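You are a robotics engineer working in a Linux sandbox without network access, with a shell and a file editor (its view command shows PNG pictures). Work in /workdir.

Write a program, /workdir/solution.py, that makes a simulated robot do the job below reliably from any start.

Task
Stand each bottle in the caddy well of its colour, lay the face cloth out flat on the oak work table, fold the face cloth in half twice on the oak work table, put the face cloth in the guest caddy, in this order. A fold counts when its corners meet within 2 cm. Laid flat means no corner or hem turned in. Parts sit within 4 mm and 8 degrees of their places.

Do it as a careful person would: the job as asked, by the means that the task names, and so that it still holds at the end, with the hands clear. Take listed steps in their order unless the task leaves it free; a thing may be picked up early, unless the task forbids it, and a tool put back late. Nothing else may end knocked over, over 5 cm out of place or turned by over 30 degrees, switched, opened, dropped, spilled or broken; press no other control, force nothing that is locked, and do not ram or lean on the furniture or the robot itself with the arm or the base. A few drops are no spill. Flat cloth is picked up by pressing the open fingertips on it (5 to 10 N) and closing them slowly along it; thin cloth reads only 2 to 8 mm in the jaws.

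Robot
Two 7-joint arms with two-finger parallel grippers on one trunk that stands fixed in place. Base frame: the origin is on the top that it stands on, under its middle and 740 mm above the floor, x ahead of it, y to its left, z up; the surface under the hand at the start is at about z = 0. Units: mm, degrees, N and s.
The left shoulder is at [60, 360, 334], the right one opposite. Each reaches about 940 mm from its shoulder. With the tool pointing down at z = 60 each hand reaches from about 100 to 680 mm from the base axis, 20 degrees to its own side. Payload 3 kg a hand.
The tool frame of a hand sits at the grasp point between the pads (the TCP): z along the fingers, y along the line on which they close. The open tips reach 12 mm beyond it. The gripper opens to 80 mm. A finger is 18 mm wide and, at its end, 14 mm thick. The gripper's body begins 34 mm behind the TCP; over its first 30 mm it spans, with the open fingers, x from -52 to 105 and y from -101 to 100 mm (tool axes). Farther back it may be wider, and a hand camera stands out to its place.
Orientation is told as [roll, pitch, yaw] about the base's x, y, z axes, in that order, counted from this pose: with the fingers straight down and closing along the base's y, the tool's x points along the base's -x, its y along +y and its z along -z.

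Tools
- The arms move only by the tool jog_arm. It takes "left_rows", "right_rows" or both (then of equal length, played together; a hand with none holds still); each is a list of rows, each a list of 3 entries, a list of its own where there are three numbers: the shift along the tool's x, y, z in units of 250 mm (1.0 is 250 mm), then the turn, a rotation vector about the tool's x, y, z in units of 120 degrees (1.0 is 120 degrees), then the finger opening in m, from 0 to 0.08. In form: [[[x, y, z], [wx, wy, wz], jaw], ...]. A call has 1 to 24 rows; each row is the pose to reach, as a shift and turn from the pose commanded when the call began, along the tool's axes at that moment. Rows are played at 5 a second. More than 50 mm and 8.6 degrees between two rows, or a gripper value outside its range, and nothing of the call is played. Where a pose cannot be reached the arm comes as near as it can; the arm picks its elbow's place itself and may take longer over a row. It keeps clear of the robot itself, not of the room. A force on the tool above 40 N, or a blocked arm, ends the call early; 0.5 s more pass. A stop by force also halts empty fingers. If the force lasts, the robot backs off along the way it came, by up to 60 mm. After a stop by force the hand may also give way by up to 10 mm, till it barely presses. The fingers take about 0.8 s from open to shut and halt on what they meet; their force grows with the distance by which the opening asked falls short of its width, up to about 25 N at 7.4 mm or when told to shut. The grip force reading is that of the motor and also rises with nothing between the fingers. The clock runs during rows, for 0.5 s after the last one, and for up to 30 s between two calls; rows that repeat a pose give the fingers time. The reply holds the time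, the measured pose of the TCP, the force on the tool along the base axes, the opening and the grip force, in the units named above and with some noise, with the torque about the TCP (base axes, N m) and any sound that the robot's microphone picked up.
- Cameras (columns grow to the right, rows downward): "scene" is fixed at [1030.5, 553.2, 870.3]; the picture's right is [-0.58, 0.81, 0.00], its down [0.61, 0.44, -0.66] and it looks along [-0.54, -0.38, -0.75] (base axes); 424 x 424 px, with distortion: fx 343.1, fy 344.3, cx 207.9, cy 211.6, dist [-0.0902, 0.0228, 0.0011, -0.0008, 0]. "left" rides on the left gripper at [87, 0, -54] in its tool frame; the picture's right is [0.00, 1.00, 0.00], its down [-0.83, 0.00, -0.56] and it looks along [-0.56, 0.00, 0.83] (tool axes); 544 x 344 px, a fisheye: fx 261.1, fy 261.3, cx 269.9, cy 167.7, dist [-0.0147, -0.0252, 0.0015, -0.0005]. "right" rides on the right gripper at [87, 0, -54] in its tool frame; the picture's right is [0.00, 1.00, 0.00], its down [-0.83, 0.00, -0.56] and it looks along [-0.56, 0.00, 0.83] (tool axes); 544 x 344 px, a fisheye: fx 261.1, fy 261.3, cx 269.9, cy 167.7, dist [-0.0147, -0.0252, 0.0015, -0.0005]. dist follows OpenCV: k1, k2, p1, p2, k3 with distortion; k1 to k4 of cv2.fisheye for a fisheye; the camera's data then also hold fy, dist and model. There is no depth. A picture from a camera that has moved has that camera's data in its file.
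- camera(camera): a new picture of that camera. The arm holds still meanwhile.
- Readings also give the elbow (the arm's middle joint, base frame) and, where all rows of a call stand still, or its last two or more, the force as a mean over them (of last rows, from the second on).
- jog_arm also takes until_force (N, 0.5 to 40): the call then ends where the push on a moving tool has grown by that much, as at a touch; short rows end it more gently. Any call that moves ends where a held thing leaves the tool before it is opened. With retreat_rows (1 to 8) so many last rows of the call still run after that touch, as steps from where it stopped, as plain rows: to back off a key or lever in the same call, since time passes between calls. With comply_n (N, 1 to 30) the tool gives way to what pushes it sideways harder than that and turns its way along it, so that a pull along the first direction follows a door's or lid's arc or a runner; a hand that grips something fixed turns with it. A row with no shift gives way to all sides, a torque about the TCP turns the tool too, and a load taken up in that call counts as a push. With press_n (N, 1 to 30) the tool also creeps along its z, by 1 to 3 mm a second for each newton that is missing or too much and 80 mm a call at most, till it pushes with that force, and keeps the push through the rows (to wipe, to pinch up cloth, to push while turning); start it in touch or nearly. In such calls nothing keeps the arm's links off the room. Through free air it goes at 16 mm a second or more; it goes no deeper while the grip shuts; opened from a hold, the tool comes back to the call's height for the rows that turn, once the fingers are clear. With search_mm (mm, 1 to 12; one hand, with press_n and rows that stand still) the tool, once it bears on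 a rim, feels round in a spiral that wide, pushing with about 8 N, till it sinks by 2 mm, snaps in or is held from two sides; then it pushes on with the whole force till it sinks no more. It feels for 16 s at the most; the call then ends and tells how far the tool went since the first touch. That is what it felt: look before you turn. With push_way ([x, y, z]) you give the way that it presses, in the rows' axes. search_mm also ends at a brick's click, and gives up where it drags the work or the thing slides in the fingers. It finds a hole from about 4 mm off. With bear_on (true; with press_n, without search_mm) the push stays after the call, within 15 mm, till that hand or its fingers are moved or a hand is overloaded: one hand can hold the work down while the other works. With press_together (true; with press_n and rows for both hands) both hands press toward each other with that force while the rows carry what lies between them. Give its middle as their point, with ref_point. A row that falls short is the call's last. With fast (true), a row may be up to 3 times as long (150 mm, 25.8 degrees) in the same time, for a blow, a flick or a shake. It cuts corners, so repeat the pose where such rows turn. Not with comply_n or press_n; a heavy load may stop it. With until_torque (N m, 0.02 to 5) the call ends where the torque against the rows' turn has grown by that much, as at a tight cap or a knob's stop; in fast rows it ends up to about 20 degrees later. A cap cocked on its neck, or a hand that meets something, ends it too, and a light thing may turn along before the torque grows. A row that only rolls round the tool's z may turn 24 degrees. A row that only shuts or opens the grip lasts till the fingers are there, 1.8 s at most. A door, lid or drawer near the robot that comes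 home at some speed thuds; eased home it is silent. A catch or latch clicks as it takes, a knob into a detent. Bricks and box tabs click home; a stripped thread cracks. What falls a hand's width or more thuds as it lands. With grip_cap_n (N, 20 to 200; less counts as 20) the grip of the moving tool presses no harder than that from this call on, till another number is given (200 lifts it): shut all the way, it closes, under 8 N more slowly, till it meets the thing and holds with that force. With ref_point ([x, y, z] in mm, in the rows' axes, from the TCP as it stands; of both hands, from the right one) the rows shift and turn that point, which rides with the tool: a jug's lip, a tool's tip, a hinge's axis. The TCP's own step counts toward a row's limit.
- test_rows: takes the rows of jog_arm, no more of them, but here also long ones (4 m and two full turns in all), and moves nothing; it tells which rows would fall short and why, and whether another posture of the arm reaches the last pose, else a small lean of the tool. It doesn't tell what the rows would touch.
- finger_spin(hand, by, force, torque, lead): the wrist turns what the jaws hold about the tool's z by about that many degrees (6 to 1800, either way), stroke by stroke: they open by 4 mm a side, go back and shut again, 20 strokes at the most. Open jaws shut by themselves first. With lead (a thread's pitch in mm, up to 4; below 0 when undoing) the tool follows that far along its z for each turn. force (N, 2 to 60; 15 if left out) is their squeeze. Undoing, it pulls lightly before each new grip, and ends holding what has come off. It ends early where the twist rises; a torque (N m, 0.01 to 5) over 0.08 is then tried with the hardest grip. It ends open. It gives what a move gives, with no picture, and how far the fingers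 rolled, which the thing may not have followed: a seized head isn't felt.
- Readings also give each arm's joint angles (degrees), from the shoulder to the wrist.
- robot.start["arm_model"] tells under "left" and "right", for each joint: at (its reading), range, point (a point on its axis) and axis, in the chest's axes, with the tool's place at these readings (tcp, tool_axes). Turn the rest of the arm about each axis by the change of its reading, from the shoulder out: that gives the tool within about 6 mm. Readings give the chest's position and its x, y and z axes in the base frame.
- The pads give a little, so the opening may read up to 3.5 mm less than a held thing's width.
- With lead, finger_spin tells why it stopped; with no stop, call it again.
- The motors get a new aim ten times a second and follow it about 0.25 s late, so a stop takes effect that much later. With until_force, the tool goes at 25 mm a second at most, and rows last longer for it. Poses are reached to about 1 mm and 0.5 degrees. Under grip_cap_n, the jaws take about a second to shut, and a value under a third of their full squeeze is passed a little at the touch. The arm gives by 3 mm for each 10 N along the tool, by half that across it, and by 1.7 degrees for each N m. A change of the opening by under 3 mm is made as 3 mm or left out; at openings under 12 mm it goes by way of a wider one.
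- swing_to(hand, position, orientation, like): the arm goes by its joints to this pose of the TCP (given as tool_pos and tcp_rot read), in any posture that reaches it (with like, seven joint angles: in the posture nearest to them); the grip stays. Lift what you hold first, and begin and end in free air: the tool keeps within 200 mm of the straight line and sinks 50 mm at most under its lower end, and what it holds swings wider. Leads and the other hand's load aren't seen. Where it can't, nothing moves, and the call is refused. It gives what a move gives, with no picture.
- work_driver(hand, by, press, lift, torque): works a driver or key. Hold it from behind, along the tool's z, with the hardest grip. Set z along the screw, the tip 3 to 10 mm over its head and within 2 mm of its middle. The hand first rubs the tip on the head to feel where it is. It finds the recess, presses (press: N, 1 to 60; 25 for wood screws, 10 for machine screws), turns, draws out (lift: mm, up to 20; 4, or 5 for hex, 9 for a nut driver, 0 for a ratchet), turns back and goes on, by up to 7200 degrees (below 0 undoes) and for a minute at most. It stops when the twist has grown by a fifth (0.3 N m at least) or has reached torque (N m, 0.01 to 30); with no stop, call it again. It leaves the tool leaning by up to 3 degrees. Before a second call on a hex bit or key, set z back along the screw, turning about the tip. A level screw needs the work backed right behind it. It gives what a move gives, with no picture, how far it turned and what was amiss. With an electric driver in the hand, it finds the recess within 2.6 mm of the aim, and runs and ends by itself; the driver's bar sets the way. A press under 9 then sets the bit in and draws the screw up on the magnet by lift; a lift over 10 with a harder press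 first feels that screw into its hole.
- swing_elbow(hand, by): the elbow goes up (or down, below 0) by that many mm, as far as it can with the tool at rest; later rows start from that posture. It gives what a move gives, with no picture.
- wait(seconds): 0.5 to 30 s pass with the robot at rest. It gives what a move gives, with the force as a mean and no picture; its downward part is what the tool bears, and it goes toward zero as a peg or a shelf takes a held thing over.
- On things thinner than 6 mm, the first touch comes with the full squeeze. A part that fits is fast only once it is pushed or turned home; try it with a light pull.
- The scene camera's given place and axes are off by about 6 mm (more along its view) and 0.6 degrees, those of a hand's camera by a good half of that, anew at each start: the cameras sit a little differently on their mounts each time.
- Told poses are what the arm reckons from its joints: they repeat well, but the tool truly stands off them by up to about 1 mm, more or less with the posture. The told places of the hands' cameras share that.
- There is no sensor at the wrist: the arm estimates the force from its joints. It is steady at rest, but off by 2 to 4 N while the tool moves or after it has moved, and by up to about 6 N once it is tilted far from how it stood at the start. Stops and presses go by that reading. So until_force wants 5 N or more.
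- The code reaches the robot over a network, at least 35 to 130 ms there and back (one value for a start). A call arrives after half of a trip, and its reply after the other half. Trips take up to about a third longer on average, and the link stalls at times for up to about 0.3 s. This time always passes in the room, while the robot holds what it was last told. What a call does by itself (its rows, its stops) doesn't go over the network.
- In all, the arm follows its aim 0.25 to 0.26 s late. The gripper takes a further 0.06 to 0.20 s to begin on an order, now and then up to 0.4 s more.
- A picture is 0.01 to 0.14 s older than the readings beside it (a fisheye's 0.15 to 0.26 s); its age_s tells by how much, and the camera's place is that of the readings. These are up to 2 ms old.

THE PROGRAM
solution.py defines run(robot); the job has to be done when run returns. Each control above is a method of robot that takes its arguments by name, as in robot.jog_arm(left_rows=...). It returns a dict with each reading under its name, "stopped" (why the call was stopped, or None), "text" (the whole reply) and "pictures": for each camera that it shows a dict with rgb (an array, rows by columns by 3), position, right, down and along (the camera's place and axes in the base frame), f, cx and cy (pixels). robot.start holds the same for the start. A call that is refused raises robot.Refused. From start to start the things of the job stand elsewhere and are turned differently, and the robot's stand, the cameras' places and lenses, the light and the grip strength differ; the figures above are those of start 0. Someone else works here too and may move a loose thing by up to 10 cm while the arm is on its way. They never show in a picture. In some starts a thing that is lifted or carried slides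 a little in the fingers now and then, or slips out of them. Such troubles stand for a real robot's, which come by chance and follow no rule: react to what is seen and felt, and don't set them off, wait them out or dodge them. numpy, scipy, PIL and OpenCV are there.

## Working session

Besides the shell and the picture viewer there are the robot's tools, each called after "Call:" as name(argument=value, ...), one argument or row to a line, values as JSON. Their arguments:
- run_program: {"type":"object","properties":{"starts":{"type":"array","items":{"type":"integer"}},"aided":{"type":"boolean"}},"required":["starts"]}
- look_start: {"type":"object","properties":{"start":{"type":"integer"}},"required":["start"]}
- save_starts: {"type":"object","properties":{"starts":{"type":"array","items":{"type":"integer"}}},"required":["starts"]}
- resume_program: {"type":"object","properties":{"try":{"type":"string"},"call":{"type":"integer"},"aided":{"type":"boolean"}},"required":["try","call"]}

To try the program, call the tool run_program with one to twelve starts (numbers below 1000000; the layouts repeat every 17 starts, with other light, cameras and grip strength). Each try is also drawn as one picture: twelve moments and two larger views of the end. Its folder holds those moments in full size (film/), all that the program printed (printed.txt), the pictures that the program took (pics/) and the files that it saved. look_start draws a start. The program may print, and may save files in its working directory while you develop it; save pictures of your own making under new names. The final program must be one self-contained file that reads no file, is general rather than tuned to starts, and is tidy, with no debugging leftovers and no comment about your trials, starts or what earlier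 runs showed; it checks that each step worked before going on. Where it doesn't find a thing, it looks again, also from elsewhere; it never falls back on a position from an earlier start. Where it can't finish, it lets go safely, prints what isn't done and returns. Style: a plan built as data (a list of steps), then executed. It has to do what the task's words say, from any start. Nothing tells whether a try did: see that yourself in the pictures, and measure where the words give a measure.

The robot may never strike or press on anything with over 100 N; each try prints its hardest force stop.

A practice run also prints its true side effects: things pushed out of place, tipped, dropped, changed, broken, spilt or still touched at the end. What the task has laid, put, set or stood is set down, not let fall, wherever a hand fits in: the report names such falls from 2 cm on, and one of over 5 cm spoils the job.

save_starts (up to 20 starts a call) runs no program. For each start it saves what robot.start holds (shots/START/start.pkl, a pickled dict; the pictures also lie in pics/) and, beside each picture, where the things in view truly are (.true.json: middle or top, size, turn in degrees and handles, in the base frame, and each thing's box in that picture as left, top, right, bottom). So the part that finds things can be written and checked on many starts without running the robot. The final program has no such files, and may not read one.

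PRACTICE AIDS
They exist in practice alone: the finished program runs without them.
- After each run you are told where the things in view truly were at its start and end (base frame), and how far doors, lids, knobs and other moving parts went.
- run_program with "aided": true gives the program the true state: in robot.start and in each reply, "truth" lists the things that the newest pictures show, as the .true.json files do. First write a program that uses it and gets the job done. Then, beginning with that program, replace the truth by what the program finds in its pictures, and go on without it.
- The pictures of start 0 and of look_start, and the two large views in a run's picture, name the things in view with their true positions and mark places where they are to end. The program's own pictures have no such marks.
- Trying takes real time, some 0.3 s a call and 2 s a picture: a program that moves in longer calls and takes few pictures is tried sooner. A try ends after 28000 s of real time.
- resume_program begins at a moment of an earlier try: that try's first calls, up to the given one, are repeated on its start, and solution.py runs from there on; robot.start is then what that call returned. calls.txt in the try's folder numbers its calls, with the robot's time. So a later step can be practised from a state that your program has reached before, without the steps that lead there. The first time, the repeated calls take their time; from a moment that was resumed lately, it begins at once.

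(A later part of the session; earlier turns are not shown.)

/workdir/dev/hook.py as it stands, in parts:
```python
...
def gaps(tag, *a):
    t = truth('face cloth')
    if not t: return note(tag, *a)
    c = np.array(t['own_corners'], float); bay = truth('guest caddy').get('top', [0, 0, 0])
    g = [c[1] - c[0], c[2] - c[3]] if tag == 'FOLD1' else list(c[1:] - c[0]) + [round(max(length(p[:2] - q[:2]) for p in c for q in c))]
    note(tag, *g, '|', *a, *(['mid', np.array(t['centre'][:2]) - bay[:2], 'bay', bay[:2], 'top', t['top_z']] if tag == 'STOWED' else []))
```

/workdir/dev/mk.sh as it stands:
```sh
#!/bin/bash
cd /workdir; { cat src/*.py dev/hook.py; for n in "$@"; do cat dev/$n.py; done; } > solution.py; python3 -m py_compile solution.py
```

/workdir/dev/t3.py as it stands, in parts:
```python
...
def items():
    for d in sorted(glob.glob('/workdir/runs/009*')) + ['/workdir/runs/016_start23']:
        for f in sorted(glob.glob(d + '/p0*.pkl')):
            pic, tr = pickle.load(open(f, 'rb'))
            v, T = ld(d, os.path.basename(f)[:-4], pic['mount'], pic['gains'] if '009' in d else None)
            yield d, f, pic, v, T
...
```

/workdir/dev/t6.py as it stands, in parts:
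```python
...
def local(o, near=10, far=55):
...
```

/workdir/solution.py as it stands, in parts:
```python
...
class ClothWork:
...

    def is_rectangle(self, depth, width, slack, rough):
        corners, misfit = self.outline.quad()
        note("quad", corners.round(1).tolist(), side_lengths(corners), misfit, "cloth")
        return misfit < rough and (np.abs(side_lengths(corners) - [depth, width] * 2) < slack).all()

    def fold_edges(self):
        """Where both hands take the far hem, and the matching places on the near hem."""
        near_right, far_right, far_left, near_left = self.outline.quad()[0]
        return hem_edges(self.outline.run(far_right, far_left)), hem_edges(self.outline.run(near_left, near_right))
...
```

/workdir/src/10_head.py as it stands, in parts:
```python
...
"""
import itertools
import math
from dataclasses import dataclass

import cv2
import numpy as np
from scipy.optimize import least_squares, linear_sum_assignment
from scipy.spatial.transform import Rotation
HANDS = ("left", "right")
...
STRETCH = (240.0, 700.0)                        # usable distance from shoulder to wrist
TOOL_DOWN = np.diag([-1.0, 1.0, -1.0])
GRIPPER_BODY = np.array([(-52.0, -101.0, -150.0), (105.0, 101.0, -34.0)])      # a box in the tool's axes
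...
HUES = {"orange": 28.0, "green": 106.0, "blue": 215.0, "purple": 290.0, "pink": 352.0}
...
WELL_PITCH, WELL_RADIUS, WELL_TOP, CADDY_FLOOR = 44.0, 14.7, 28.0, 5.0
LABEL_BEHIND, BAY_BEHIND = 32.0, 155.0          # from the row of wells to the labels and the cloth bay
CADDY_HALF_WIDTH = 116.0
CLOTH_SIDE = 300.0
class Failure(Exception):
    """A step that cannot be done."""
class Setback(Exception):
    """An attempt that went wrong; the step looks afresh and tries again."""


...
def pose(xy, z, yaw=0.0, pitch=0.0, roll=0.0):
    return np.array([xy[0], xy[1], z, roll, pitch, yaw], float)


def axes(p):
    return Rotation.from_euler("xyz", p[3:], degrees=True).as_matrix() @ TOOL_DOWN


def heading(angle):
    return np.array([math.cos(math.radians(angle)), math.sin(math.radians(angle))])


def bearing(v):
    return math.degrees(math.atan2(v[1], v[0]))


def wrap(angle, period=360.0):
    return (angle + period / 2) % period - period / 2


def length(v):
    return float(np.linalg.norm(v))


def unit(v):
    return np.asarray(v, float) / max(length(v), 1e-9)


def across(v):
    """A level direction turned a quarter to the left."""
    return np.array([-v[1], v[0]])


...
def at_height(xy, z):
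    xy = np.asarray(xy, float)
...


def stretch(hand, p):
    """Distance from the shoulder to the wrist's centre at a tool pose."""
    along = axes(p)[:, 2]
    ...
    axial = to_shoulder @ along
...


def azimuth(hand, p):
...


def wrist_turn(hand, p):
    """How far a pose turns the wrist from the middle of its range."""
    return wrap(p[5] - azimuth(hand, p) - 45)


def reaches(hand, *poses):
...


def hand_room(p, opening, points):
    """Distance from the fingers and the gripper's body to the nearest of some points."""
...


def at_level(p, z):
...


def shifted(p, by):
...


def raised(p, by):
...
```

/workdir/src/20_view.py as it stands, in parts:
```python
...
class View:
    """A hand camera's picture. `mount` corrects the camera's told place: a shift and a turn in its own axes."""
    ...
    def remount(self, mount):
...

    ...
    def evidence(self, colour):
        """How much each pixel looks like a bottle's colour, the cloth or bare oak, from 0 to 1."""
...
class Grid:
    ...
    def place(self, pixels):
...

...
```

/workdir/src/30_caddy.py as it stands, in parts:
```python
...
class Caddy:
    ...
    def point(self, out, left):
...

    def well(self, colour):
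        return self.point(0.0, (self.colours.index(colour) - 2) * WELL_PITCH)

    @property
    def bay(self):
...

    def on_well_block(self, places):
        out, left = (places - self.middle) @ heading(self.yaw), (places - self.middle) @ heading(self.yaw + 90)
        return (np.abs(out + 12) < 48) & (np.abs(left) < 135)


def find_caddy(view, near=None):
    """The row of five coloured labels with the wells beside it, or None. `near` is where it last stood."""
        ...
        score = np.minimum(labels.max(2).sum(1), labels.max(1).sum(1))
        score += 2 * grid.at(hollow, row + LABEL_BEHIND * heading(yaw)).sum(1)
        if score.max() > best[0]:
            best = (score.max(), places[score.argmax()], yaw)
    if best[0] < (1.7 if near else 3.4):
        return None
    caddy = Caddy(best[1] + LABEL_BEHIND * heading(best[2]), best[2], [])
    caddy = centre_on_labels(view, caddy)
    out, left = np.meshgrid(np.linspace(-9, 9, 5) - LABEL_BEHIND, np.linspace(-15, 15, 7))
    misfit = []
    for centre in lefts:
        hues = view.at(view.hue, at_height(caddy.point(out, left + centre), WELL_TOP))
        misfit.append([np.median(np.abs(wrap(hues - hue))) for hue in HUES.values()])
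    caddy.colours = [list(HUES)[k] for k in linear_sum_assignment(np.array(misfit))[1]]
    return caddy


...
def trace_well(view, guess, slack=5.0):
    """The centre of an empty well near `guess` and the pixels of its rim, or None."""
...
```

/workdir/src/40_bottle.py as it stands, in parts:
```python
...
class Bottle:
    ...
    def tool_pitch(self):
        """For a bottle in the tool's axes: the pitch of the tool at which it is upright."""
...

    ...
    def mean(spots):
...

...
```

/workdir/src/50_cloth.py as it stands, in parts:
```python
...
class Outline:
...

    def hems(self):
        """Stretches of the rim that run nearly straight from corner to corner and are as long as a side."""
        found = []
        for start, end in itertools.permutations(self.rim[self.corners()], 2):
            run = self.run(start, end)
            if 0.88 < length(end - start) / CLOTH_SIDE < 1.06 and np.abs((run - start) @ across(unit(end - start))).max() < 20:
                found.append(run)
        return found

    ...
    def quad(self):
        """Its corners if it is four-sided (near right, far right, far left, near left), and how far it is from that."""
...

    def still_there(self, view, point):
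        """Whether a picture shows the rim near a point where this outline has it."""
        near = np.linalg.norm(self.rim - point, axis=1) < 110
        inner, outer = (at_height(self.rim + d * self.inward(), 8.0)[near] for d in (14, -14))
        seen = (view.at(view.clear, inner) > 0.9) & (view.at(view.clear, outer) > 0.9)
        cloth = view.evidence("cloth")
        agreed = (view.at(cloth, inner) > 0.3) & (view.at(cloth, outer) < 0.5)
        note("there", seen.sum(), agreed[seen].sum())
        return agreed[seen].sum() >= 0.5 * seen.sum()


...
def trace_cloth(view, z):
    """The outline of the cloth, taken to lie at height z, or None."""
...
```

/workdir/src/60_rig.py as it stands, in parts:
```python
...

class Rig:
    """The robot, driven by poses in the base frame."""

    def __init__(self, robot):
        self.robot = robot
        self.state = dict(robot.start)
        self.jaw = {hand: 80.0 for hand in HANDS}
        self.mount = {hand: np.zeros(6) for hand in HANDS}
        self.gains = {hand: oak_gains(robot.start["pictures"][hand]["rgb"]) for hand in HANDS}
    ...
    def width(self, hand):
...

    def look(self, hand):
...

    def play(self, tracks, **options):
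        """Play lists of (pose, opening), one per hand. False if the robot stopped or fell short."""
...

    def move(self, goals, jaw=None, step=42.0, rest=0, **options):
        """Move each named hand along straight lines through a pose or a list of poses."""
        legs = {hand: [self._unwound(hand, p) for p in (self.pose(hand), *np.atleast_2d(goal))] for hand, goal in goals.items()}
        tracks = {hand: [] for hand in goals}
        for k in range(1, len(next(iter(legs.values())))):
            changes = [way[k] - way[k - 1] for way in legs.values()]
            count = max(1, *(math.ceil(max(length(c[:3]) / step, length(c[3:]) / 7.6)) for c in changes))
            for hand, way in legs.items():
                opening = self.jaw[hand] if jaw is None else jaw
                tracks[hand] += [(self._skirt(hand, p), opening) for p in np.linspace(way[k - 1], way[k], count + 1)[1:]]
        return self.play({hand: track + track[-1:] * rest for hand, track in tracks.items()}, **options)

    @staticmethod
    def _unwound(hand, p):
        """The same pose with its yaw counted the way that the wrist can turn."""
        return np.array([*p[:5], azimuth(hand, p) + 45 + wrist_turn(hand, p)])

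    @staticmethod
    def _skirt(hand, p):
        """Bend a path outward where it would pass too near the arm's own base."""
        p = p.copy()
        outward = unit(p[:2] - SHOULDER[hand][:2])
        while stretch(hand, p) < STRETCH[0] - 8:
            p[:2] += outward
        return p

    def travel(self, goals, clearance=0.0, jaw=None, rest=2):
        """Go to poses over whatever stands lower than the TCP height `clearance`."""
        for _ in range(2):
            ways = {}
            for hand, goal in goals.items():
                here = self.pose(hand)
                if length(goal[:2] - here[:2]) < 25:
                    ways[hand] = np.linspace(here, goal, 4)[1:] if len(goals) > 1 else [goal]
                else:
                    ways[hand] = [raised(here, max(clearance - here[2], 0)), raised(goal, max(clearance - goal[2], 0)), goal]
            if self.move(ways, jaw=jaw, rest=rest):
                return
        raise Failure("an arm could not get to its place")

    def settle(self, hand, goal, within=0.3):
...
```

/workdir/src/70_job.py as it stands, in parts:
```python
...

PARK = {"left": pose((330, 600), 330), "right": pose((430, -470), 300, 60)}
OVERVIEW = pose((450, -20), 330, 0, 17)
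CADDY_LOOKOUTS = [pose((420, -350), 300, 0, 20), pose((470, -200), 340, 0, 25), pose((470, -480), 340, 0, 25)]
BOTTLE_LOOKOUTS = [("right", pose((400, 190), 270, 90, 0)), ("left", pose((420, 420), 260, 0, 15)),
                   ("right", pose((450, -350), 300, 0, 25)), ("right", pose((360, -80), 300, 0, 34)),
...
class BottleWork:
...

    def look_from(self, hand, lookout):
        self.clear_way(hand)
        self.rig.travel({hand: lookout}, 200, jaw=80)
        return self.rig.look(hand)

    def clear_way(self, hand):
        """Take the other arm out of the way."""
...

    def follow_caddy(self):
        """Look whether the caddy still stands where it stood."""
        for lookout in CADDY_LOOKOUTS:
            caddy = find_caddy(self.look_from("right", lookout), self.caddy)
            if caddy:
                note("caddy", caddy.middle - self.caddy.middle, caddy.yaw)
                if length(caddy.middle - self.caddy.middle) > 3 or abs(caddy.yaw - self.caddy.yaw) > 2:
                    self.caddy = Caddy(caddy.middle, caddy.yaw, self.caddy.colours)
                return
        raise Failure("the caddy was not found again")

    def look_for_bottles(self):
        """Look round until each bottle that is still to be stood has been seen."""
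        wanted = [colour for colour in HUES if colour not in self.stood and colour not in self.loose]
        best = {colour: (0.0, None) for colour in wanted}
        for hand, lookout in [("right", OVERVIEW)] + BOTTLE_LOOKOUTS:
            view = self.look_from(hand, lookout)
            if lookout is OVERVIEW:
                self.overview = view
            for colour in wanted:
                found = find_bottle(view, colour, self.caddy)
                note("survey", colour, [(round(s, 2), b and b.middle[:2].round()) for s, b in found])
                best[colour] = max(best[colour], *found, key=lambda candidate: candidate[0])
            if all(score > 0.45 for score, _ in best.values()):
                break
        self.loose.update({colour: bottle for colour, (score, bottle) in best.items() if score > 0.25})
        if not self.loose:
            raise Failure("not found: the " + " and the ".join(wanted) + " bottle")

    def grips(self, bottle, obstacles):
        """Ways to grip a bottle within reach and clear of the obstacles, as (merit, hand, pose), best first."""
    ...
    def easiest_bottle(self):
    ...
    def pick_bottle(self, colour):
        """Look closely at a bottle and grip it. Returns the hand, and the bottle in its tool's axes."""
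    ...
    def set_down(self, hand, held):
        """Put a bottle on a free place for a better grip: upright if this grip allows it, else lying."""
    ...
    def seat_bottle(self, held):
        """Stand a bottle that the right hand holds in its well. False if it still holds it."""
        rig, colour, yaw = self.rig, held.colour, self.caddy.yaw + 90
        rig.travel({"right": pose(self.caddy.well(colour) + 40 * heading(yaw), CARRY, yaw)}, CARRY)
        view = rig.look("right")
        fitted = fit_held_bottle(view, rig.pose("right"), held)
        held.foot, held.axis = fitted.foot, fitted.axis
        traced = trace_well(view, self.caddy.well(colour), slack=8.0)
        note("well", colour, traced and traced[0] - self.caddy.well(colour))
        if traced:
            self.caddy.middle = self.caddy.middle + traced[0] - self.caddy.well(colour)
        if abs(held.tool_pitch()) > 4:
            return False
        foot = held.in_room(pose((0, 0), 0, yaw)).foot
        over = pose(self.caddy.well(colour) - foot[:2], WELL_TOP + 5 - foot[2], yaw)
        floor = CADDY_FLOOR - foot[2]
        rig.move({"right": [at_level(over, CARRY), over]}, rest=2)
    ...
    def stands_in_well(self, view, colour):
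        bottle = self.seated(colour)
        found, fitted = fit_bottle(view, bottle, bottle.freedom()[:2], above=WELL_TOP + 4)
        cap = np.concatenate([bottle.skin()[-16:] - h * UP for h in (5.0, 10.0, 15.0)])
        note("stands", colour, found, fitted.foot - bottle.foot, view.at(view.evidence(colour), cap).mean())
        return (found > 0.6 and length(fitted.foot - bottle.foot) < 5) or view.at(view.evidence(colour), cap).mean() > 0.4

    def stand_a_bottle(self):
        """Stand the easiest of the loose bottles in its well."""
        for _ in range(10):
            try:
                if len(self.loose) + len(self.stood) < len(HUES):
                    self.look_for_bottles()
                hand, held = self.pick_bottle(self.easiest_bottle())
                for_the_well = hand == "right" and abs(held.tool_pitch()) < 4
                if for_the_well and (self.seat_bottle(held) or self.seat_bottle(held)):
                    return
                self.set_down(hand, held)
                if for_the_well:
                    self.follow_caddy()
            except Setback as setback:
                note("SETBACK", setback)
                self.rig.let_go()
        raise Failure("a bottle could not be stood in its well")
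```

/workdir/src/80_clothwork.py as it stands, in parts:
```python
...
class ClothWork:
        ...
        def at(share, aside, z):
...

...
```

View /workdir/pics/tmp.png

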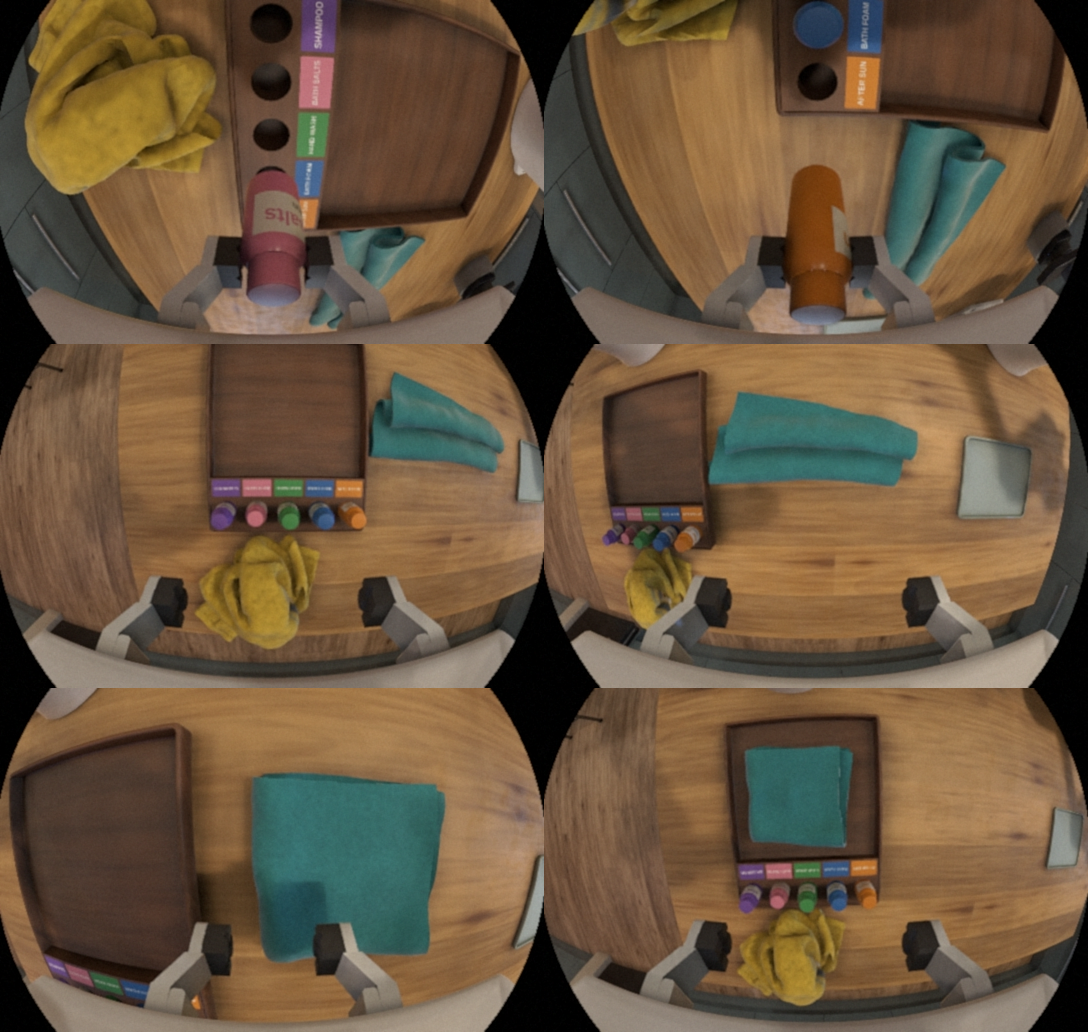

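```bash
cd /workdir; cp -r src src_020; python3 - <<'E'
import re
def sub(f, a, b, n=1):
    s=open(f).read(); assert s.count(a)>=1, (f,a); s=s.replace(a,b) if n==0 else s.replace(a,b,n); open(f,'w').write(s)
f='src/10_head.py'
sub(f,'import itertools\nimport math\nfrom dataclasses import dataclass\n','import itertools\nimport math\nfrom contextlib import suppress\nfrom dataclasses import dataclass\nfrom functools import partial\nfrom typing import Callable\n')
sub(f,'TOOL_DOWN =','WRIST_MIDDLE = {"left": -45.0, "right": 45.0}   # yaw against the arm\'s direction in the middle of the wrist\'s range\nTOOL_DOWN =')
sub(f,'azimuth(hand, p) - 45)','azimuth(hand, p) - WRIST_MIDDLE[hand])')
sub(f,'CADDY_HALF_WIDTH = 116.0','CADDY_HALF_WIDTH, CADDY_BEHIND, CADDY_AHEAD = 116.0, 267.0, 28.0')
sub(f,'"""An attempt that went wrong; the step looks afresh and tries again."""','"""An attempt that went wrong and is worth another."""')
f='src/30_caddy.py'
sub(f,'''    def on_well_block(self''','''    def label(self, left):
        """Points on the label of the well that lies so far to the left."""
        out, aside = np.meshgrid(np.linspace(-9, 9, 5) - LABEL_BEHIND, np.linspace(-15, 15, 7))
        return at_height(self.point(out, left + aside), WELL_TOP)

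    def rims(self):
        """Points on top of its walls and of the block with the wells."""
        outs, lefts = np.arange(-CADDY_BEHIND, CADDY_AHEAD + 1, 5.0), np.linspace(-CADDY_HALF_WIDTH, CADDY_HALF_WIDTH, 30)
        out, left = np.meshgrid(outs, lefts)
        solid = (out == outs[0]) | (out > -50) | (np.abs(left) == CADDY_HALF_WIDTH)
        return at_height(self.point(out[solid], left[solid]), WELL_TOP)

    def on_well_block(self''')
sub(f,'''    def well(self, colour):
        return self.point(0.0, (self.colours.index(colour) - 2) * WELL_PITCH)
''','''    def left_of(self, colour):
        return (self.colours.index(colour) - 2) * WELL_PITCH

    def well(self, colour):
        return self.point(0.0, self.left_of(colour))
''')
sub(f,'''    out, left = np.meshgrid(np.linspace(-9, 9, 5) - LABEL_BEHIND, np.linspace(-15, 15, 7))
    misfit = []
    for centre in lefts:
        hues = view.at(view.hue, at_height(caddy.point(out, left + centre), WELL_TOP))
        misfit.append([np.median(np.abs(wrap(hues - hue))) for hue in HUES.values()])
''','''    misfit = [[np.median(np.abs(wrap(view.at(view.hue, caddy.label(left)) - hue))) for hue in HUES.values()] for left in lefts]
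''')
f='src/60_rig.py'
s=open(f).read()
a=s.index('    def move(self'); b=s.index('    @staticmethod\n    def _unwound')
s=s[:a]+'''    def _tracks(self, goals, jaw=None, step=42.0, rest=0):
        """Rows for each named hand along straight lines through a pose or a list of poses."""
        legs = {hand: [self._unwound(hand, p) for p in (self.pose(hand), *np.atleast_2d(goal))] for hand, goal in goals.items()}
        tracks = {hand: [] for hand in goals}
        for k in range(1, len(next(iter(legs.values())))):
            changes = [way[k] - way[k - 1] for way in legs.values()]
            count = max(1, *(math.ceil(max(length(c[:3]) / step, length(c[3:]) / 7.6)) for c in changes))
            for hand, way in legs.items():
                opening = self.jaw[hand] if jaw is None else jaw
                tracks[hand] += [(self._skirt(hand, p), opening) for p in np.linspace(way[k - 1], way[k], count + 1)[1:]]
        return {hand: track + track[-1:] * rest for hand, track in tracks.items()}

'''+s[b:]
s=s.replace('azimuth(hand, p) + 45 + wrist_turn','azimuth(hand, p) + WRIST_MIDDLE[hand] + wrist_turn')
a=s.index('    def travel(self')
s=s[:a]+'''    def move(self, goals, jaw=None, step=42.0, rest=0, **options):
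        if not self.play(self._tracks(goals, jaw, step, rest), **options):
            raise Setback("a hand was stopped on its way")

    def travel(self, goals, clearance=0.0, jaw=None, rest=2):
        """Go to poses over whatever stands lower than the TCP height `clearance`."""
        ways = {}
        for hand, goal in goals.items():
            here = self.pose(hand)
            if length(goal[:2] - here[:2]) < 25:
                ways[hand] = np.linspace(here, goal, 4)[1:] if len(goals) > 1 else [goal]
            else:
                ways[hand] = [raised(here, max(clearance - here[2], 0)), raised(goal, max(clearance - goal[2], 0)), goal]
        self.move(ways, jaw=jaw, rest=rest)

    def settle(self, hand, goal, within=0.3):
        """Take out what is left of a small position error."""
        for _ in range(3):
            if length(self.pose(hand)[:3] - goal[:3]) <= within:
                return
            self.move({hand: goal}, rest=2)

    def grip(self, hands, opening):
        self.play({hand: [(self.pose(hand), opening)] * 3 for hand in hands})

    def touch(self, hand, goal, force=6.0, step=5.0):
        """Move gently toward a pose; True if something stopped the hand."""
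        return not self.play(self._tracks({hand: goal}, step=step), until_force=force)

    def let_go(self):
        """Lower whatever the hands still hold until it is borne, open the fingers and lift the hands."""
        for hand in HANDS:
            if self.jaw[hand] == 0:
                if self.width(hand) > 2 and self.pose(hand)[2] > 20:
                    with suppress(Setback):
                        self.touch(hand, at_level(self.pose(hand), 20.0))
                self.grip([hand], 52)
        for hand in HANDS:
            if self.pose(hand)[2] < 140:
                with suppress(Setback):
                    self.move({hand: at_level(self.pose(hand), 150.0)})

    def park(self, hands=HANDS):
        for hand in hands:
            if not self.parked([hand]):
                self.travel({hand: PARK[hand]}, 180, rest=0)

    def parked(self, hands=HANDS):
        return all(length(self.pose(hand)[:3] - PARK[hand][:3]) < 20 for hand in hands)

    def make_way_for(self, hand):
        self.park([other for other in HANDS if other != hand])

    def look_from(self, hand, lookout):
        self.make_way_for(hand)
        self.travel({hand: lookout}, 200, jaw=80)
        return self.look(hand)
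'''
s=s.replace('class Rig:','PARK = {"left": pose((330, 600), 330), "right": pose((430, -470), 300, 60)}\n\n\nclass Rig:')
open(f,'w').write(s)
f='src/70_job.py'
s=open(f).read()
s=s.replace('PARK = {"left": pose((330, 600), 330), "right": pose((430, -470), 300, 60)}\n','')
a=s.index('    def look_from('); b=s.index('    def follow_caddy')
s=s[:a]+s[b:]
s=s.replace('self.look_from(','self.rig.look_from(').replace('self.clear_way(hand)','rig.make_way_for(hand)')
a=s.index('    def follow_caddy'); b=s.index('    def look_for_bottles')
s=s[:a]+'''    def follow_caddy(self):
        """Look whether the caddy still stands where it stood. Returns the picture."""
        for lookout in CADDY_LOOKOUTS:
            view = self.rig.look_from("right", lookout)
            caddy = find_caddy(view, self.caddy)
            if caddy:
                note("caddy", caddy.middle - self.caddy.middle, caddy.yaw)
                if length(caddy.middle - self.caddy.middle) > 3 or abs(caddy.yaw - self.caddy.yaw) > 2:
                    self.caddy = Caddy(caddy.middle, caddy.yaw, self.caddy.colours)
                return view
        raise Failure("the caddy was not found again")

'''+s[b:]
s=s.replace('''        traced = trace_well(view, self.caddy.well(colour), slack=8.0)
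''','''        if view.at(view.evidence(colour), self.caddy.label(self.caddy.left_of(colour))).mean() < 0.2:
            return False
        traced = trace_well(view, self.caddy.well(colour), slack=8.0)
''')
a=s.index('    def stand_a_bottle')
s=s[:a]+'''    def stand_a_bottle(self):
        """Stand the easiest of the loose bottles in its well, or put it where it can be gripped for that."""
        if len(self.loose) + len(self.stood) < len(HUES):
            self.look_for_bottles()
        hand, held = self.pick_bottle(self.easiest_bottle())
        for_the_well = hand == "right" and abs(held.tool_pitch()) < 4
        if for_the_well and (self.seat_bottle(held) or self.seat_bottle(held)):
            return
        self.set_down(hand, held)
        if for_the_well:
            self.follow_caddy()

    def look_over_wells(self):
        view = self.follow_caddy()
        self.stood = [colour for colour in self.stood if self.stands_in_well(view, colour)]

    def found_caddy(self):
        return self.caddy is not None

    def have_stood(self, count):
        return len(self.stood) >= count
'''
open(f,'w').write(s)
E
cat > dev/t8.py <<'E'
import sys,glob,pickle,re
sys.path.insert(0,'/workdir')
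exec(''.join(open(f).read() for f in sorted(glob.glob('/workdir/src/[1-7]*.py'))))
np.set_printoptions(precision=2, suppress=True, linewidth=200)
def note(*a): LAST[:]=a
LAST=[]
def load(d,n):
    pic,tr=pickle.load(open(f'{d}/p{n:03d}.pkl','rb'))
    return View(pic,pic['mount'],pic['gains'],pic['opening']),tr
for d in sorted(glob.glob('/workdir/runs/018*')):
    log=open(d+'/log.txt').read()
    st=eval(re.search(r'STATE (\(.*\))',log).group(1)); caddy=Caddy(np.array(st[3]),st[4],st[5])
    out=[]
    for m in re.finditer(r'p(\d+)\] well (\w+)',log):
        v,_=load(d,int(m.group(1))); c=m.group(2)
        e=[v.at(v.evidence(c),caddy.label(caddy.left_of(c)+k*44)).mean() for k in (0,-1,1)]
        out.append(f"{c} {e[0]:.2f}/{max(e[1:]):.2f}")
    print(d[-7:],*out)
    n=int(re.search(r'p(\d+)\] STATE',log).group(1)); v,_=load(d,n)
    job=BottleWork(None); job.caddy=caddy
    out=[]
    for c in HUES:
        r=job.stands_in_well(v,c); out.append(f"{c} {r} {LAST[2]:.2f} {length(LAST[3]):.1f} {LAST[4]:.2f};")
    print('    ',*out)
    v,_=load(d,1); v.remount(np.array(st[0]))
    out=[]
    for c in HUES:
        r=job.stands_in_well(v,c); out.append(f"{c} {r} {LAST[2]:.2f} {length(LAST[3]):.1f} {LAST[4]:.2f};")
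    print('  empty',*out)
E
python3 dev/t8.py; grep -h "well .* None" runs/01*/log.txt | wc -l;  grep -h " well " runs/01*/log.txt | wc -l
```

```text
start11 pink 0.96/0.00 blue 0.81/0.00 purple 0.82/0.00 green 0.90/0.00 orange 0.60/0.00
     orange True 0.95 1.1 0.82; green True 1.00 0.9 1.00; blue True 0.95 0.7 0.99; purple True 0.93 0.9 1.00; pink True 1.00 1.0 1.00;
  empty orange False 0.60 4.0 0.01; green False 0.38 7.4 0.00; blue False 0.55 3.7 0.00; purple False 0.57 4.9 0.00; pink False 0.58 7.6 0.00;
start12 pink 0.98/0.00 blue 0.83/0.00 purple 0.86/0.00 orange 0.70/0.00 green 0.91/0.00
     orange True 0.97 2.0 0.89; green True 0.95 1.5 1.00; blue True 0.95 1.3 0.93; purple True 1.00 1.2 0.83; pink True 0.97 0.8 1.00;
  empty orange False 0.55 4.6 0.00; green False 0.53 2.5 0.00; blue False 0.47 4.2 0.00; purple False 0.47 7.6 0.00; pink False 0.44 4.7 0.00;
start15 pink 0.97/0.00 blue 0.80/0.00 purple 0.83/0.00 orange 0.70/0.00 green 0.97/0.00
     orange True 0.93 2.0 0.98; green True 0.95 1.7 1.00; blue True 0.97 1.2 0.94; purple True 1.00 1.1 0.85; pink True 1.00 0.8 0.95;
  empty orange False 0.47 3.7 0.01; green False 0.40 2.1 0.00; blue False 0.45 2.9 0.00; purple False 0.45 5.1 0.00; pink False 0.47 3.0 0.00;
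start19 pink 0.67/0.10 pink 0.98/0.00 blue 0.63/0.00 purple 0.85/0.00 orange 0.49/0.00 green 0.93/0.00
     orange True 0.95 0.8 0.98; green True 1.00 1.3 1.00; blue True 1.00 0.6 0.94; purple True 1.00 1.1 0.92; pink True 1.00 0.8 1.00;
  empty orange False 0.70 7.2 0.02; green False 0.45 2.8 0.00; blue False 0.60 6.3 0.00; purple False 0.78 12.3 0.00; pink False 0.47 1.7 0.00;
start20 pink 0.91/0.02 blue 0.71/0.00 purple 0.85/0.00 orange 0.69/0.00 green 0.97/0.00
     orange True 0.97 1.9 0.89; green True 1.00 1.2 1.00; blue True 1.00 1.2 0.91; purple True 1.00 2.5 0.79; pink True 0.94 1.5 0.94;
  empty orange False 0.60 5.7 0.02; green False 0.30 7.3 0.00; blue False 0.53 2.9 0.00; purple False 0.60 5.8 0.00; pink False 0.33 6.6 0.00;
_start6 pink 1.00/0.00 blue 0.83/0.00 purple 0.85/0.00 orange 0.59/0.00 green 0.90/0.00
     orange True 0.97 1.4 0.94; green True 1.00 1.1 1.00; blue True 1.00 1.3 0.95; purple True 1.00 1.2 0.92; pink True 0.97 1.1 1.00;
  empty orange True 0.72 4.1 0.02; green False 0.50 1.2 0.00; blue False 0.60 2.6 0.00; purple False 0.80 6.6 0.00; pink False 0.42 4.0 0.00;
0
63
```

```bash
cd /workdir; grep -h " stands " runs/01*/log.txt | sed -E 's/.*stands (\w+) ([0-9.]+) \[.*\] ([0-9.]+) TRUE.*/\3 \2 \1/' | sort -n | head -8;  grep -h " stands " runs/01*/log.txt | sed -E 's/.*stands (\w+) ([0-9.]+) \[.*\] ([0-9.]+) TRUE.*/\2 \3 \1/' | sort -n | head -5; grep -h " nip " runs/018*/log.txt runs/019*/log.txt | cut -d' ' -f6- | sed -E 's/np.float64//g' | head -40 | tr '\n' ' '
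```

```text
0.38 0.92 pink
0.62 0.93 orange
0.65 0.95 orange
0.66 0.93 orange
0.68 0.93 orange
0.72 0.88 orange
0.73 0.95 blue
0.74 0.97 orange
0.88 0.72 orange
0.9 0.79 purple
0.9 0.87 orange
0.9 0.89 green
0.9 0.9 green
[((20.7), 4.1), ((16.1), 6.6)]  [((15.9), 7.9), ((15.0), 6.4)]  [((16.7), 11.2)]  [((25.2), 8.3)]  [((20.7), 6.3), ((15.2), 4.7)]  [((15.7), 6.3), ((14.6), 4.0)]  [((18.4), 9.6)]  [((26.6), 8.3)]  [((20.0), 7.7), ((16.1), 7.8)]  [((16.7), 5.9), ((15.0), 5.7)]  [((16.8), 8.0)]  [((25.6), 9.8)]  [((20.4), 3.9), ((15.6), 2.9)]  [((16.4), 7.3), ((14.7), 3.9)]  [((17.1), 9.4)]  [((25.0), 7.8)]  [((21.6), 6.2), ((15.8), 7.2)]  [((16.7), 8.8), ((14.7), 6.6)]  [((16.8), 6.9)]  [((27.3), 8.3)]  [((20.4), 6.9), ((16.0), 3.1)]  [((15.7), 6.0), ((14.9), 6.3)]  [((16.8), 10.2)]  [((25.8), 8.7)]  [((20.8), 11.4), ((15.6), 6.1)]  [((15.9), 5.1), ((15.9), 3.4)]  [((17.3), 11.8)]  [((25.8), 8.7)]  [((21.0), 4.5), ((16.1), 8.0)]  [((15.1), 7.3), ((15.1), 6.7)]  [((17.2), 8.1)]  [((26.6), 8.7)]  [((20.6), 7.0), ((15.9), 4.7)]  [((15.9), 4.5), ((17.1), 7.0)]  [((17.1), 8.7)]  [((24.8), 12.9)]  [((20.6), 7.1), ((15.8), 7.2)]  [((15.3), 6.9), ((14.9), 6.7)]  [((17.3), 7.2)]  [((23.4), 10.7)]  
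```

```bash
cd /workdir; python3 - <<'E'
def sub(f, a, b):
    s=open(f).read(); assert s.count(a)==1, (f,a,s.count(a)); open(f,'w').write(s.replace(a,b))
f='src/70_job.py'
sub(f,'''        note("stands", colour, found, fitted.foot - bottle.foot, view.at(view.evidence(colour), cap).mean())
        return (found > 0.6 and length(fitted.foot - bottle.foot) < 5) or view.at(view.evidence(colour), cap).mean() > 0.4
''','''        coloured = view.at(view.evidence(colour), cap).mean()
        note("stands", colour, found, fitted.foot - bottle.foot, coloured)
        return coloured > (0.15 if found > 0.8 and length(fitted.foot - bottle.foot) < 5 else 0.4)
''')
f='src/50_cloth.py'
sub(f,'''    def hems(self):
        """Stretches of the rim that run nearly straight from corner to corner and are as long as a side."""''','''    def hems(self, shortest, longest):
        """Stretches of the rim that run nearly straight from corner to corner."""''')
sub(f,'0.88 < length(end - start) / CLOTH_SIDE < 1.06','shortest < length(end - start) < longest')
sub(f,'''    def still_there(''','''    def is_rectangle(self, depth, width, slack, rough):
        """Whether its sides have these lengths, and the rim keeps within `rough` of them."""
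        corners, misfit = self.quad()
        sides = np.linalg.norm(np.roll(corners, -1, 0) - corners, axis=1)
        note("quad", corners.round(1).tolist(), sides, misfit, "cloth")
        return misfit < rough and bool((np.abs(sides - [depth, width] * 2) < slack).all())

    def still_there(''')
E
cat > src/80_clothwork.py <<'E'


# ---------------------------------------------------------------- the job: the cloth

@dataclass
class Nip:
    """A way to pinch up an edge of cloth."""
    opening: float
    outside: float          # how far beyond the edge the outer finger comes down
    tilt: float             # roll that puts the outer finger lower
    scoop: float            # 1: the inner finger keeps its place while the jaws close; 0: both move alike


TOP_LAYER = Nip(42, 14, 0, 0)
ONE_LAYER = Nip(36, 4, 4, 1)
TWO_LAYERS = Nip(48, 4, 9, 1)
FOUR_LAYERS = Nip(60, 5, 14, 1)
CORNER = Nip(48, 10, 0, 0)
WORK_X, WORK_BESIDE = 420.0, 350.0      # where the cloth is worked on: ahead of the robot and beside the caddy's middle
WAIT_BESIDE = 240.0                     # where the folded cloth lies beside the bay's middle before it goes in
HEM_INSET = 18.0
P = dict(left=27, right=33, off=7, wide=-1, z=28, arc=80, short2=30, off2=2, share=0.44, twist=0, z2=38, arc2=80, high=80, end=-11, nip=FOUR_LAYERS)


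@dataclass
class Edge:
    """A place on an edge of the cloth, and how a hand comes to it."""
    point: np.ndarray
    inward: np.ndarray
    yaw: float
    pitch: float = 0.0

    def tool(self, nip, z):
        side = np.sign(heading(self.yaw + 90) @ self.inward)
        p = pose(self.point + (nip.opening / 2 - nip.outside) * self.inward, z, self.yaw, self.pitch, side * nip.tilt)
        p[:2] -= 12 * axes(p)[:2, 2]
        return p


def hem_edges(run):
    """The places for both hands near the ends of an anticlockwise stretch of the rim."""
    along = unit(run[-1] - run[0])
    ends = [run[np.argmin(np.abs((run - end) @ along - way * HEM_INSET))] for end, way in ((run[0], 1), (run[-1], -1))]
    right, left = sorted(ends, key=lambda end: end[1])
    return {"left": Edge(left, across(along), bearing(right - left)), "right": Edge(right, across(along), bearing(left - right))}


def arc(start, end, height, count=14):
    """Poses along a bow from one pose to another."""
    t = np.linspace(0, 1, count + 1)[1:, None]
    change = np.concatenate([end[:5] - start[:5], [wrap(end[5] - start[5])]])
    return start + change * (0.5 * t + 0.25 * (1 - np.cos(np.pi * t))) + np.sin(np.pi * t) * [0, 0, height, 0, 0, 0]


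class ClothWork:
    def __init__(self, rig, bottles):
        self.rig, self.bottles = rig, bottles
        self.outline = None
        self.expected = None                    # where its middle should be after the last move
        self.last_held = np.full(2, np.inf)
        self.spreads = 0
        self.empty_nips = 0

    @property
    def caddy(self):
        return self.bottles.caddy

    @property
    def work_y(self):
        return self.caddy.bay[1] + WORK_BESIDE

    @property
    def waiting_place(self):
        return self.caddy.point(-BAY_BEHIND, WAIT_BESIDE)

    # ------------------------------------------------------------ looking

    def survey(self, z=6.0):
        """Trace the cloth from above, moving the camera until all of it shows."""
        places = [] if self.expected is None else [self.expected]
        places += [(340, self.work_y - 60), (540, self.work_y), (400, 300), self.caddy.bay]
        for _ in range(6):
            if not places:
                break
            x, y = places.pop(0)
            lookout = pose((max(x + 20, 340), y), 320, 0, 17)
            while stretch("right", lookout) > STRETCH[1] - 20:
                lookout[:2] -= 10 * heading(azimuth("right", lookout))
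            outline = trace_cloth(self.rig.look_from("right", lookout), z)
            if outline and outline.whole:
                self.outline, self.expected = outline, outline.middle
                return outline
            if outline:
                places.insert(0, outline.middle + 40 * unit(outline.middle - (x, y)))
        raise Failure("the cloth was not found")

    def found(self):
        return self.outline is not None

    def lies_flat(self):
        """Whether it is spread out, and that where both hands can fold it."""
        return (self.survey().is_rectangle(CLOTH_SIDE, CLOTH_SIDE, 8, 19)
                and all(self.can_nip(edges, ONE_LAYER) for edges in self.fold_edges()))

    def is_halved(self):
        ok = self.survey(10).is_rectangle(CLOTH_SIDE / 2, CLOTH_SIDE + 4, 14, 16)
        gaps("FOLD1", ok)
        return ok

    def is_quartered(self):
        ok = self.survey(15).is_rectangle(156, 156, 17, 20)
        gaps("FOLD2", ok)
        return ok

    def is_beside_caddy(self):
        return self.is_quartered() and length(self.outline.middle - self.waiting_place) < 30

    def is_in_caddy(self):
        ok = self.survey(20).is_rectangle(156, 156, 22, 26)
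        gaps("STOWED", ok, self.outline.middle - self.caddy.bay)
        return ok and self.caddy.in_bay(self.outline.rim).all()

    # ------------------------------------------------------------ handling

    def within_reach(self, hand, opening, *poses):
        obstacles = np.concatenate([self.bottles.obstacles(None), self.caddy.rims()])
        return reaches(hand, *poses) and all(hand_room(p, opening, obstacles) > 2 for p in poses)

    def can_nip(self, edges, nip):
        return all(self.within_reach(hand, nip.opening, edge.tool(nip, 15), edge.tool(nip, 110)) for hand, edge in edges.items())

    def come_down(self, goals, opening, thickness):
        """Bring the open fingertips onto the cloth, having looked that it still lies where it lay."""
        rig = self.rig
        if len(goals) == 1:
            rig.make_way_for(*goals)
        rig.travel({hand: at_level(goal, 110) for hand, goal in goals.items()}, 110, jaw=opening)
        watcher = "right" if "right" in goals else "left"
        if not self.outline.still_there(rig.look(watcher), goals[watcher][:2]):
            raise Setback("the cloth has been moved")
        rig.move({hand: at_level(goal, thickness + 22) for hand, goal in goals.items()})
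        for hand, goal in goals.items():
            rig.touch(hand, at_level(goal, 8), 5, 4)

    def pinch(self, edges, nip, thickness):
        rig = self.rig
        self.come_down({hand: edge.tool(nip, 0) for hand, edge in edges.items()}, nip.opening, thickness)
        openings = [nip.opening] * 4 + list(np.arange(nip.opening - 4, 13, -4)) + [0] * 3
        follow = [nip.scoop * (nip.opening - max(opening, 10)) / 2 for opening in openings]
        tracks = {hand: [(shifted(rig.pose(hand), by * edge.inward), opening) for by, opening in zip(follow, openings)]
                  for hand, edge in edges.items()}
        if not rig.play(tracks, press_n=7):
            rig.grip(edges, 0)
        note("nip", [(round(float(rig.pose(h)[2]), 1), rig.width(h)) for h in edges])
        if min(rig.width(hand) for hand in edges) < 2:
            self.empty_nips += 1
            raise Setback("the fingers closed on nothing")
        self.empty_nips = 0

    def release(self, outward, opening):
        """Open so that the inner finger stays where it is, and lift the hand."""
        rig = self.rig
        openings = list(np.arange(20, opening + 1, 11)) + [opening] * 2
        rig.play({hand: [(shifted(rig.pose(hand), (jaw - rig.width(hand)) / 2 * way), jaw) for jaw in openings]
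                  for hand, way in outward.items()})
        rig.move({hand: raised(rig.pose(hand), 70) for hand in outward}, step=25)

    def slide(self, point, way, goal, new_way):
        """Press on the cloth at a point and slide it to a goal, turning the direction `way` on it to `new_way`."""
        rig = self.rig
        options = [(hand, pose(point, 20, way + turn, pitch), pose(goal, 20, way + turn + wrap(new_way - way), pitch))
                   for pitch in (0, 20) for turn in (0, 180, 90, -90) for hand in HANDS]
        for hand, start, end in options:
            if self.within_reach(hand, 80, *np.linspace(start, end, 12)):
                break
        else:
            raise Setback("the cloth cannot be slid")
        note("slide", hand, start, end)
        start[:2] -= 12 * axes(start)[:2, 2]
        end[:2] -= 12 * axes(end)[:2, 2]
        self.come_down({hand: start}, 80, 30)
        self.expected = self.expected + goal - point
        rig.move({hand: at_level(end, rig.pose(hand)[2])}, step=15, press_n=4, rest=1)
        rig.move({hand: at_level(end, 110)})

    def lay_out(self, grips, far, way, hanging):
        """Lift the cloth until it hangs free, and lay it down by drawing it along a way until its held end is at `far`.

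        `grips` gives each hand's place beside that end, and its yaw.
        """
        rig = self.rig
        path = [(-0.86, 1.13), (-0.96, 1.06), (-0.93, 0.95), (-0.71, 0.7), (-0.43, 0.41), (-0.14, 0.13), (0.0, 0.0)]
        poses = {hand: [pose(far + aside * across(way) + along * hanging * way, 24 + up * hanging, yaw) for along, up in path]
                 for hand, (aside, yaw) in grips.items()}
        self.expected = far - 0.46 * hanging * way
        rig.move({hand: at_level(rig.pose(hand), 120) for hand in grips}, step=25)
        rig.move({hand: poses[hand][0] for hand in grips}, step=30, rest=3)
        rig.move({hand: poses[hand][1:] for hand in grips}, step=25, rest=2)
        self.release({hand: way for hand in grips}, 64)

    # ------------------------------------------------------------ spreading

    def draw_out_by_hem(self, shortest, longest):
        """Lay the cloth out by the nearest hem, or slide that to where both hands reach it. False if neither can be done."""
        nip = (TOP_LAYER, TWO_LAYERS)[self.empty_nips % 2]
        for hem in sorted(self.outline.hems(shortest, longest), key=lambda run: run[:, 0].mean()):
            edges = hem_edges(hem)
            inward = edges["left"].inward
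            note("hem", hem[0], hem[-1], self.can_nip(edges, nip))
            if self.can_nip(edges, nip):
                self.pinch(edges, nip, 25)
                aside = length(edges["left"].point - edges["right"].point) / 2 - 2
                self.lay_out({"left": (aside, -90), "right": (-aside, 90)}, np.array([640.0, self.work_y]), heading(0), 280)
                return True
            if ((self.outline.rim - hem[0]) @ inward).max() < 0.65 * CLOTH_SIDE:
                self.slide((hem[0] + hem[-1]) / 2 + 50 * inward, bearing(inward), np.array([WORK_X, self.work_y]), 0.0)
                return True
        return False

    def draw_out_by_corner(self):
        """Hang the cloth up by the corner that juts out most and draw it out along its diagonal."""
        outline, options = self.outline, []
        nip = (CORNER, TWO_LAYERS)[self.empty_nips % 2]
        for k in outline.corners():
            point, inward = outline.rim[k], outline.inward(12)[k]
            for hand, turn, pitch, way in itertools.product(HANDS, (90, -90), (0, 20), (45, -45)):
                edge = Edge(point, inward, bearing(inward) + turn, pitch)
                far, yaw = np.array([510.0, self.work_y]) + 185 * heading(way), way + 180 + turn
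                if self.can_nip({hand: edge}, nip) and reaches(hand, pose(far, 24, yaw), pose(far - 380 * heading(way), 440, yaw)):
                    merit = length(point - outline.middle) - pitch / 4 - 0.02 * abs(wrist_turn(hand, edge.tool(nip, 0)))
                    options.append((merit - 60 * (length(point - self.last_held) < 60), hand, edge, far, way, yaw))
        if not options:
            raise Setback("no corner of the cloth is within reach")
        _, hand, edge, far, way, yaw = max(options, key=lambda option: option[0])
        note("corner", hand, edge.point, edge.yaw, way, "cloth")
        self.last_held = edge.point
        self.pinch({hand: edge}, nip, 25)
        self.lay_out({hand: (0.0, yaw)}, far, heading(way), 395)
        self.last_held = far + 25 * heading(way)

    def spread(self):
        """Draw the cloth out: by a whole hem if one shows, else by any long edge, and now and then by a corner."""
        self.spreads += 1
        if self.spreads % 5 == 0 or not (self.draw_out_by_hem(264, 318) or self.draw_out_by_hem(190, 350)):
            self.draw_out_by_corner()

    # ------------------------------------------------------------ folding and stowing

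    def fold_edges(self):
        """Where both hands take the far hem, and the matching places on the near hem."""
        near_right, far_right, far_left, near_left = self.outline.quad()[0]
        return hem_edges(self.outline.run(far_right, far_left)), hem_edges(self.outline.run(near_left, near_right))

    def fold_once(self):
        """Fold the far hem onto the near one."""
        rig = self.rig
        edges, targets = self.fold_edges()
        self.pinch(edges, ONE_LAYER, 8)
        ends = {hand: pose(edge.point + P[hand] * edge.inward + (P["off"] + P["wide"] * (1 if hand == "left" else -1)) * across(edge.inward), P["z"], edge.yaw)
                for hand, edge in targets.items()}
        self.expected = self.expected - CLOTH_SIDE / 4 * targets["left"].inward
        rig.move({hand: arc(rig.pose(hand), ends[hand], P["arc"]) for hand in HANDS}, rest=2)
        self.release({hand: -edge.inward for hand, edge in targets.items()}, 64)

    def fold_again(self):
        """Fold the right end onto the left one."""
        rig = self.rig
        near_right, far_right, far_left, near_left = self.outline.quad()[0]
        start, end = (near + P["share"] * (far - near) for near, far in ((near_right, far_right), (near_left, far_left)))
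        way = unit(end - start)
        self.pinch({"right": Edge(start, way, bearing(way) - 90)}, TWO_LAYERS, 14)
        goal = pose(end - P["short2"] * way - P["off2"] * across(way), P["z2"], bearing(way) - 90 + P["twist"])
        self.expected = self.expected + CLOTH_SIDE / 4 * way
        rig.move({"right": arc(rig.pose("right"), goal, P["arc2"])}, rest=2)
        self.release({"right": way}, 75)

    def slide_to_caddy(self):
        """Slide the folded cloth beside the bay, turning the edge where all its layers are joined toward it."""
        self.bottles.follow_caddy()
        corners = self.outline.quad()[0]
        sides = [corners[k] + corners[k - 3] - corners[k - 1] - corners[k - 2] for k in range(4)]
        self.slide(corners.mean(0), bearing(sides[1]), self.waiting_place, self.caddy.yaw - 90)

    def stow(self):
        """Draw the folded cloth over the wall into the bay, holding it low so that its layers stay in place."""
        rig, left = self.rig, heading(self.caddy.yaw + 90)
        corners = self.outline.quad()[0]
        self.pinch({"right": Edge(corners[:2].mean(0), left, self.caddy.yaw, 20)}, P["nip"], 30)
        here = rig.pose("right")
        way = self.caddy.bay - corners.mean(0) + P["end"] * left
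        high = P["high"]
        path = [(0, -10, high), (1, 70, high), (1, 20, 0.5 * high + 20), (1, 5, 40)]
        self.expected = self.caddy.bay
        rig.move({"right": [at_level(shifted(here, share * way + aside * left), z) for share, aside, z in path]}, step=15, rest=2)
        self.release({"right": -0.3 * left}, 53)
E
cat > src/90_plan.py <<'E'


# ---------------------------------------------------------------- the plan

@dataclass
class Step:
    name: str
    action: Callable
    holds: Callable         # looks whether the step's result holds
    tries: int


def make_plan(rig):
    bottles = BottleWork(rig)
    cloth = ClothWork(rig, bottles)
    count = len(HUES)
    return [
        Step("find the caddy", bottles.find_the_caddy, bottles.found_caddy, 3),
        *(Step(f"stand bottle {n} of {count} in its well", bottles.stand_a_bottle, partial(bottles.have_stood, n), 10)
          for n in range(1, count + 1)),
        Step("look over the wells", bottles.look_over_wells, partial(bottles.have_stood, count), 4),
        Step("find the cloth", cloth.survey, cloth.found, 4),
        Step("lay the cloth out flat", cloth.spread, cloth.lies_flat, 18),
        Step("fold the cloth in half", cloth.fold_once, cloth.is_halved, 5),
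        Step("fold it in half again", cloth.fold_again, cloth.is_quartered, 5),
        Step("slide it beside the caddy", cloth.slide_to_caddy, cloth.is_beside_caddy, 5),
        Step("put it in the caddy", cloth.stow, cloth.is_in_caddy, 4),
        Step("take the hands clear", rig.park, rig.parked, 3),
    ]


def run(robot):
    """Work through the plan. Where a step's result doesn't hold, go on from the last result that still does."""
    rig = Rig(robot)
    plan, done = make_plan(rig), 0
    try:
        while done < len(plan):
            step = plan[done]
            if not step.tries:
                raise Failure(f"no success with: {step.name}")
            step.tries -= 1
            try:
                step.action()
            except Setback as setback:
                print(f"{step.name}: {setback}")
                note("SETBACK", step.name, setback)
                rig.let_go()
            if step.holds():
                done += 1
                continue
            note("AGAIN", step.name)
            while done and not plan[done - 1].holds():
                done -= 1
        print("The job is done.")
    except (Failure, Setback, robot.Refused) as trouble:
        rig.let_go()
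        print(f"Stopped: {trouble}. Not done: " + "; ".join(step.name for step in plan[done:]) + ".")
E
python3 - <<'E'
f='/workdir/src/30_caddy.py'
s=open(f).read()
s=s.replace('''    def on_well_block(self, places):
        out, left = (places - self.middle) @ heading(self.yaw), (places - self.middle) @ heading(self.yaw + 90)
        return (np.abs(out + 12) < 48) & (np.abs(left) < 135)
''','''    def local(self, places):
        return (places - self.middle) @ heading(self.yaw), (places - self.middle) @ heading(self.yaw + 90)

    def on_well_block(self, places):
        out, left = self.local(places)
        return (np.abs(out + 12) < 48) & (np.abs(left) < 135)

    def in_bay(self, places):
        out, left = self.local(places)
        return (np.abs(out + BAY_BEHIND) < CADDY_BEHIND - BAY_BEHIND) & (np.abs(left) < CADDY_HALF_WIDTH)
''')
open(f,'w').write(s)
E
echo > dev/none.py; dev/mk.sh none
```

```text
(no output)
```

```bash
cd /workdir; python3 - <<'E'
def sub(f, a, b):
    s=open(f).read(); assert s.count(a)==1, (f,a,s.count(a)); open(f,'w').write(s.replace(a,b))
f='src/80_clothwork.py'
sub(f,'''        sides = [corners[k] + corners[k - 3] - corners[k - 1] - corners[k - 2] for k in range(4)]
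        self.slide(corners.mean(0), bearing(sides[1]), self.waiting_place, self.caddy.yaw - 90)
''','''        depth = bearing(corners[1] + corners[2] - corners[0] - corners[3])
        self.slide(corners.mean(0), self.first_fold + wrap(depth - self.first_fold, 90.0), self.waiting_place, self.caddy.yaw - 90)
        self.first_fold = self.caddy.yaw - 90
''')
sub(f,'''        self.expected = self.expected - CLOTH_SIDE / 4 * targets["left"].inward
''','''        self.expected = self.expected - CLOTH_SIDE / 4 * targets["left"].inward
        self.first_fold = bearing(targets["left"].inward)
''')
sub(f,'''        self.last_held = np.full(2, np.inf)
''','''        self.first_fold = 0.0                   # the direction from its middle to the first fold
        self.last_held = np.full(2, np.inf)
''')
sub(f,'turning the edge where all its layers are joined toward it','turning the first fold toward it')
sub(f,'Draw the folded cloth over the wall into the bay, holding it low so that its layers stay in place.','Draw the folded cloth over the wall by its first fold, holding it low so that its layers stay in place.')
E
dev/mk.sh none; python3 -m pyflakes solution.py 2>/dev/null | head
```

```text
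(no output)
```

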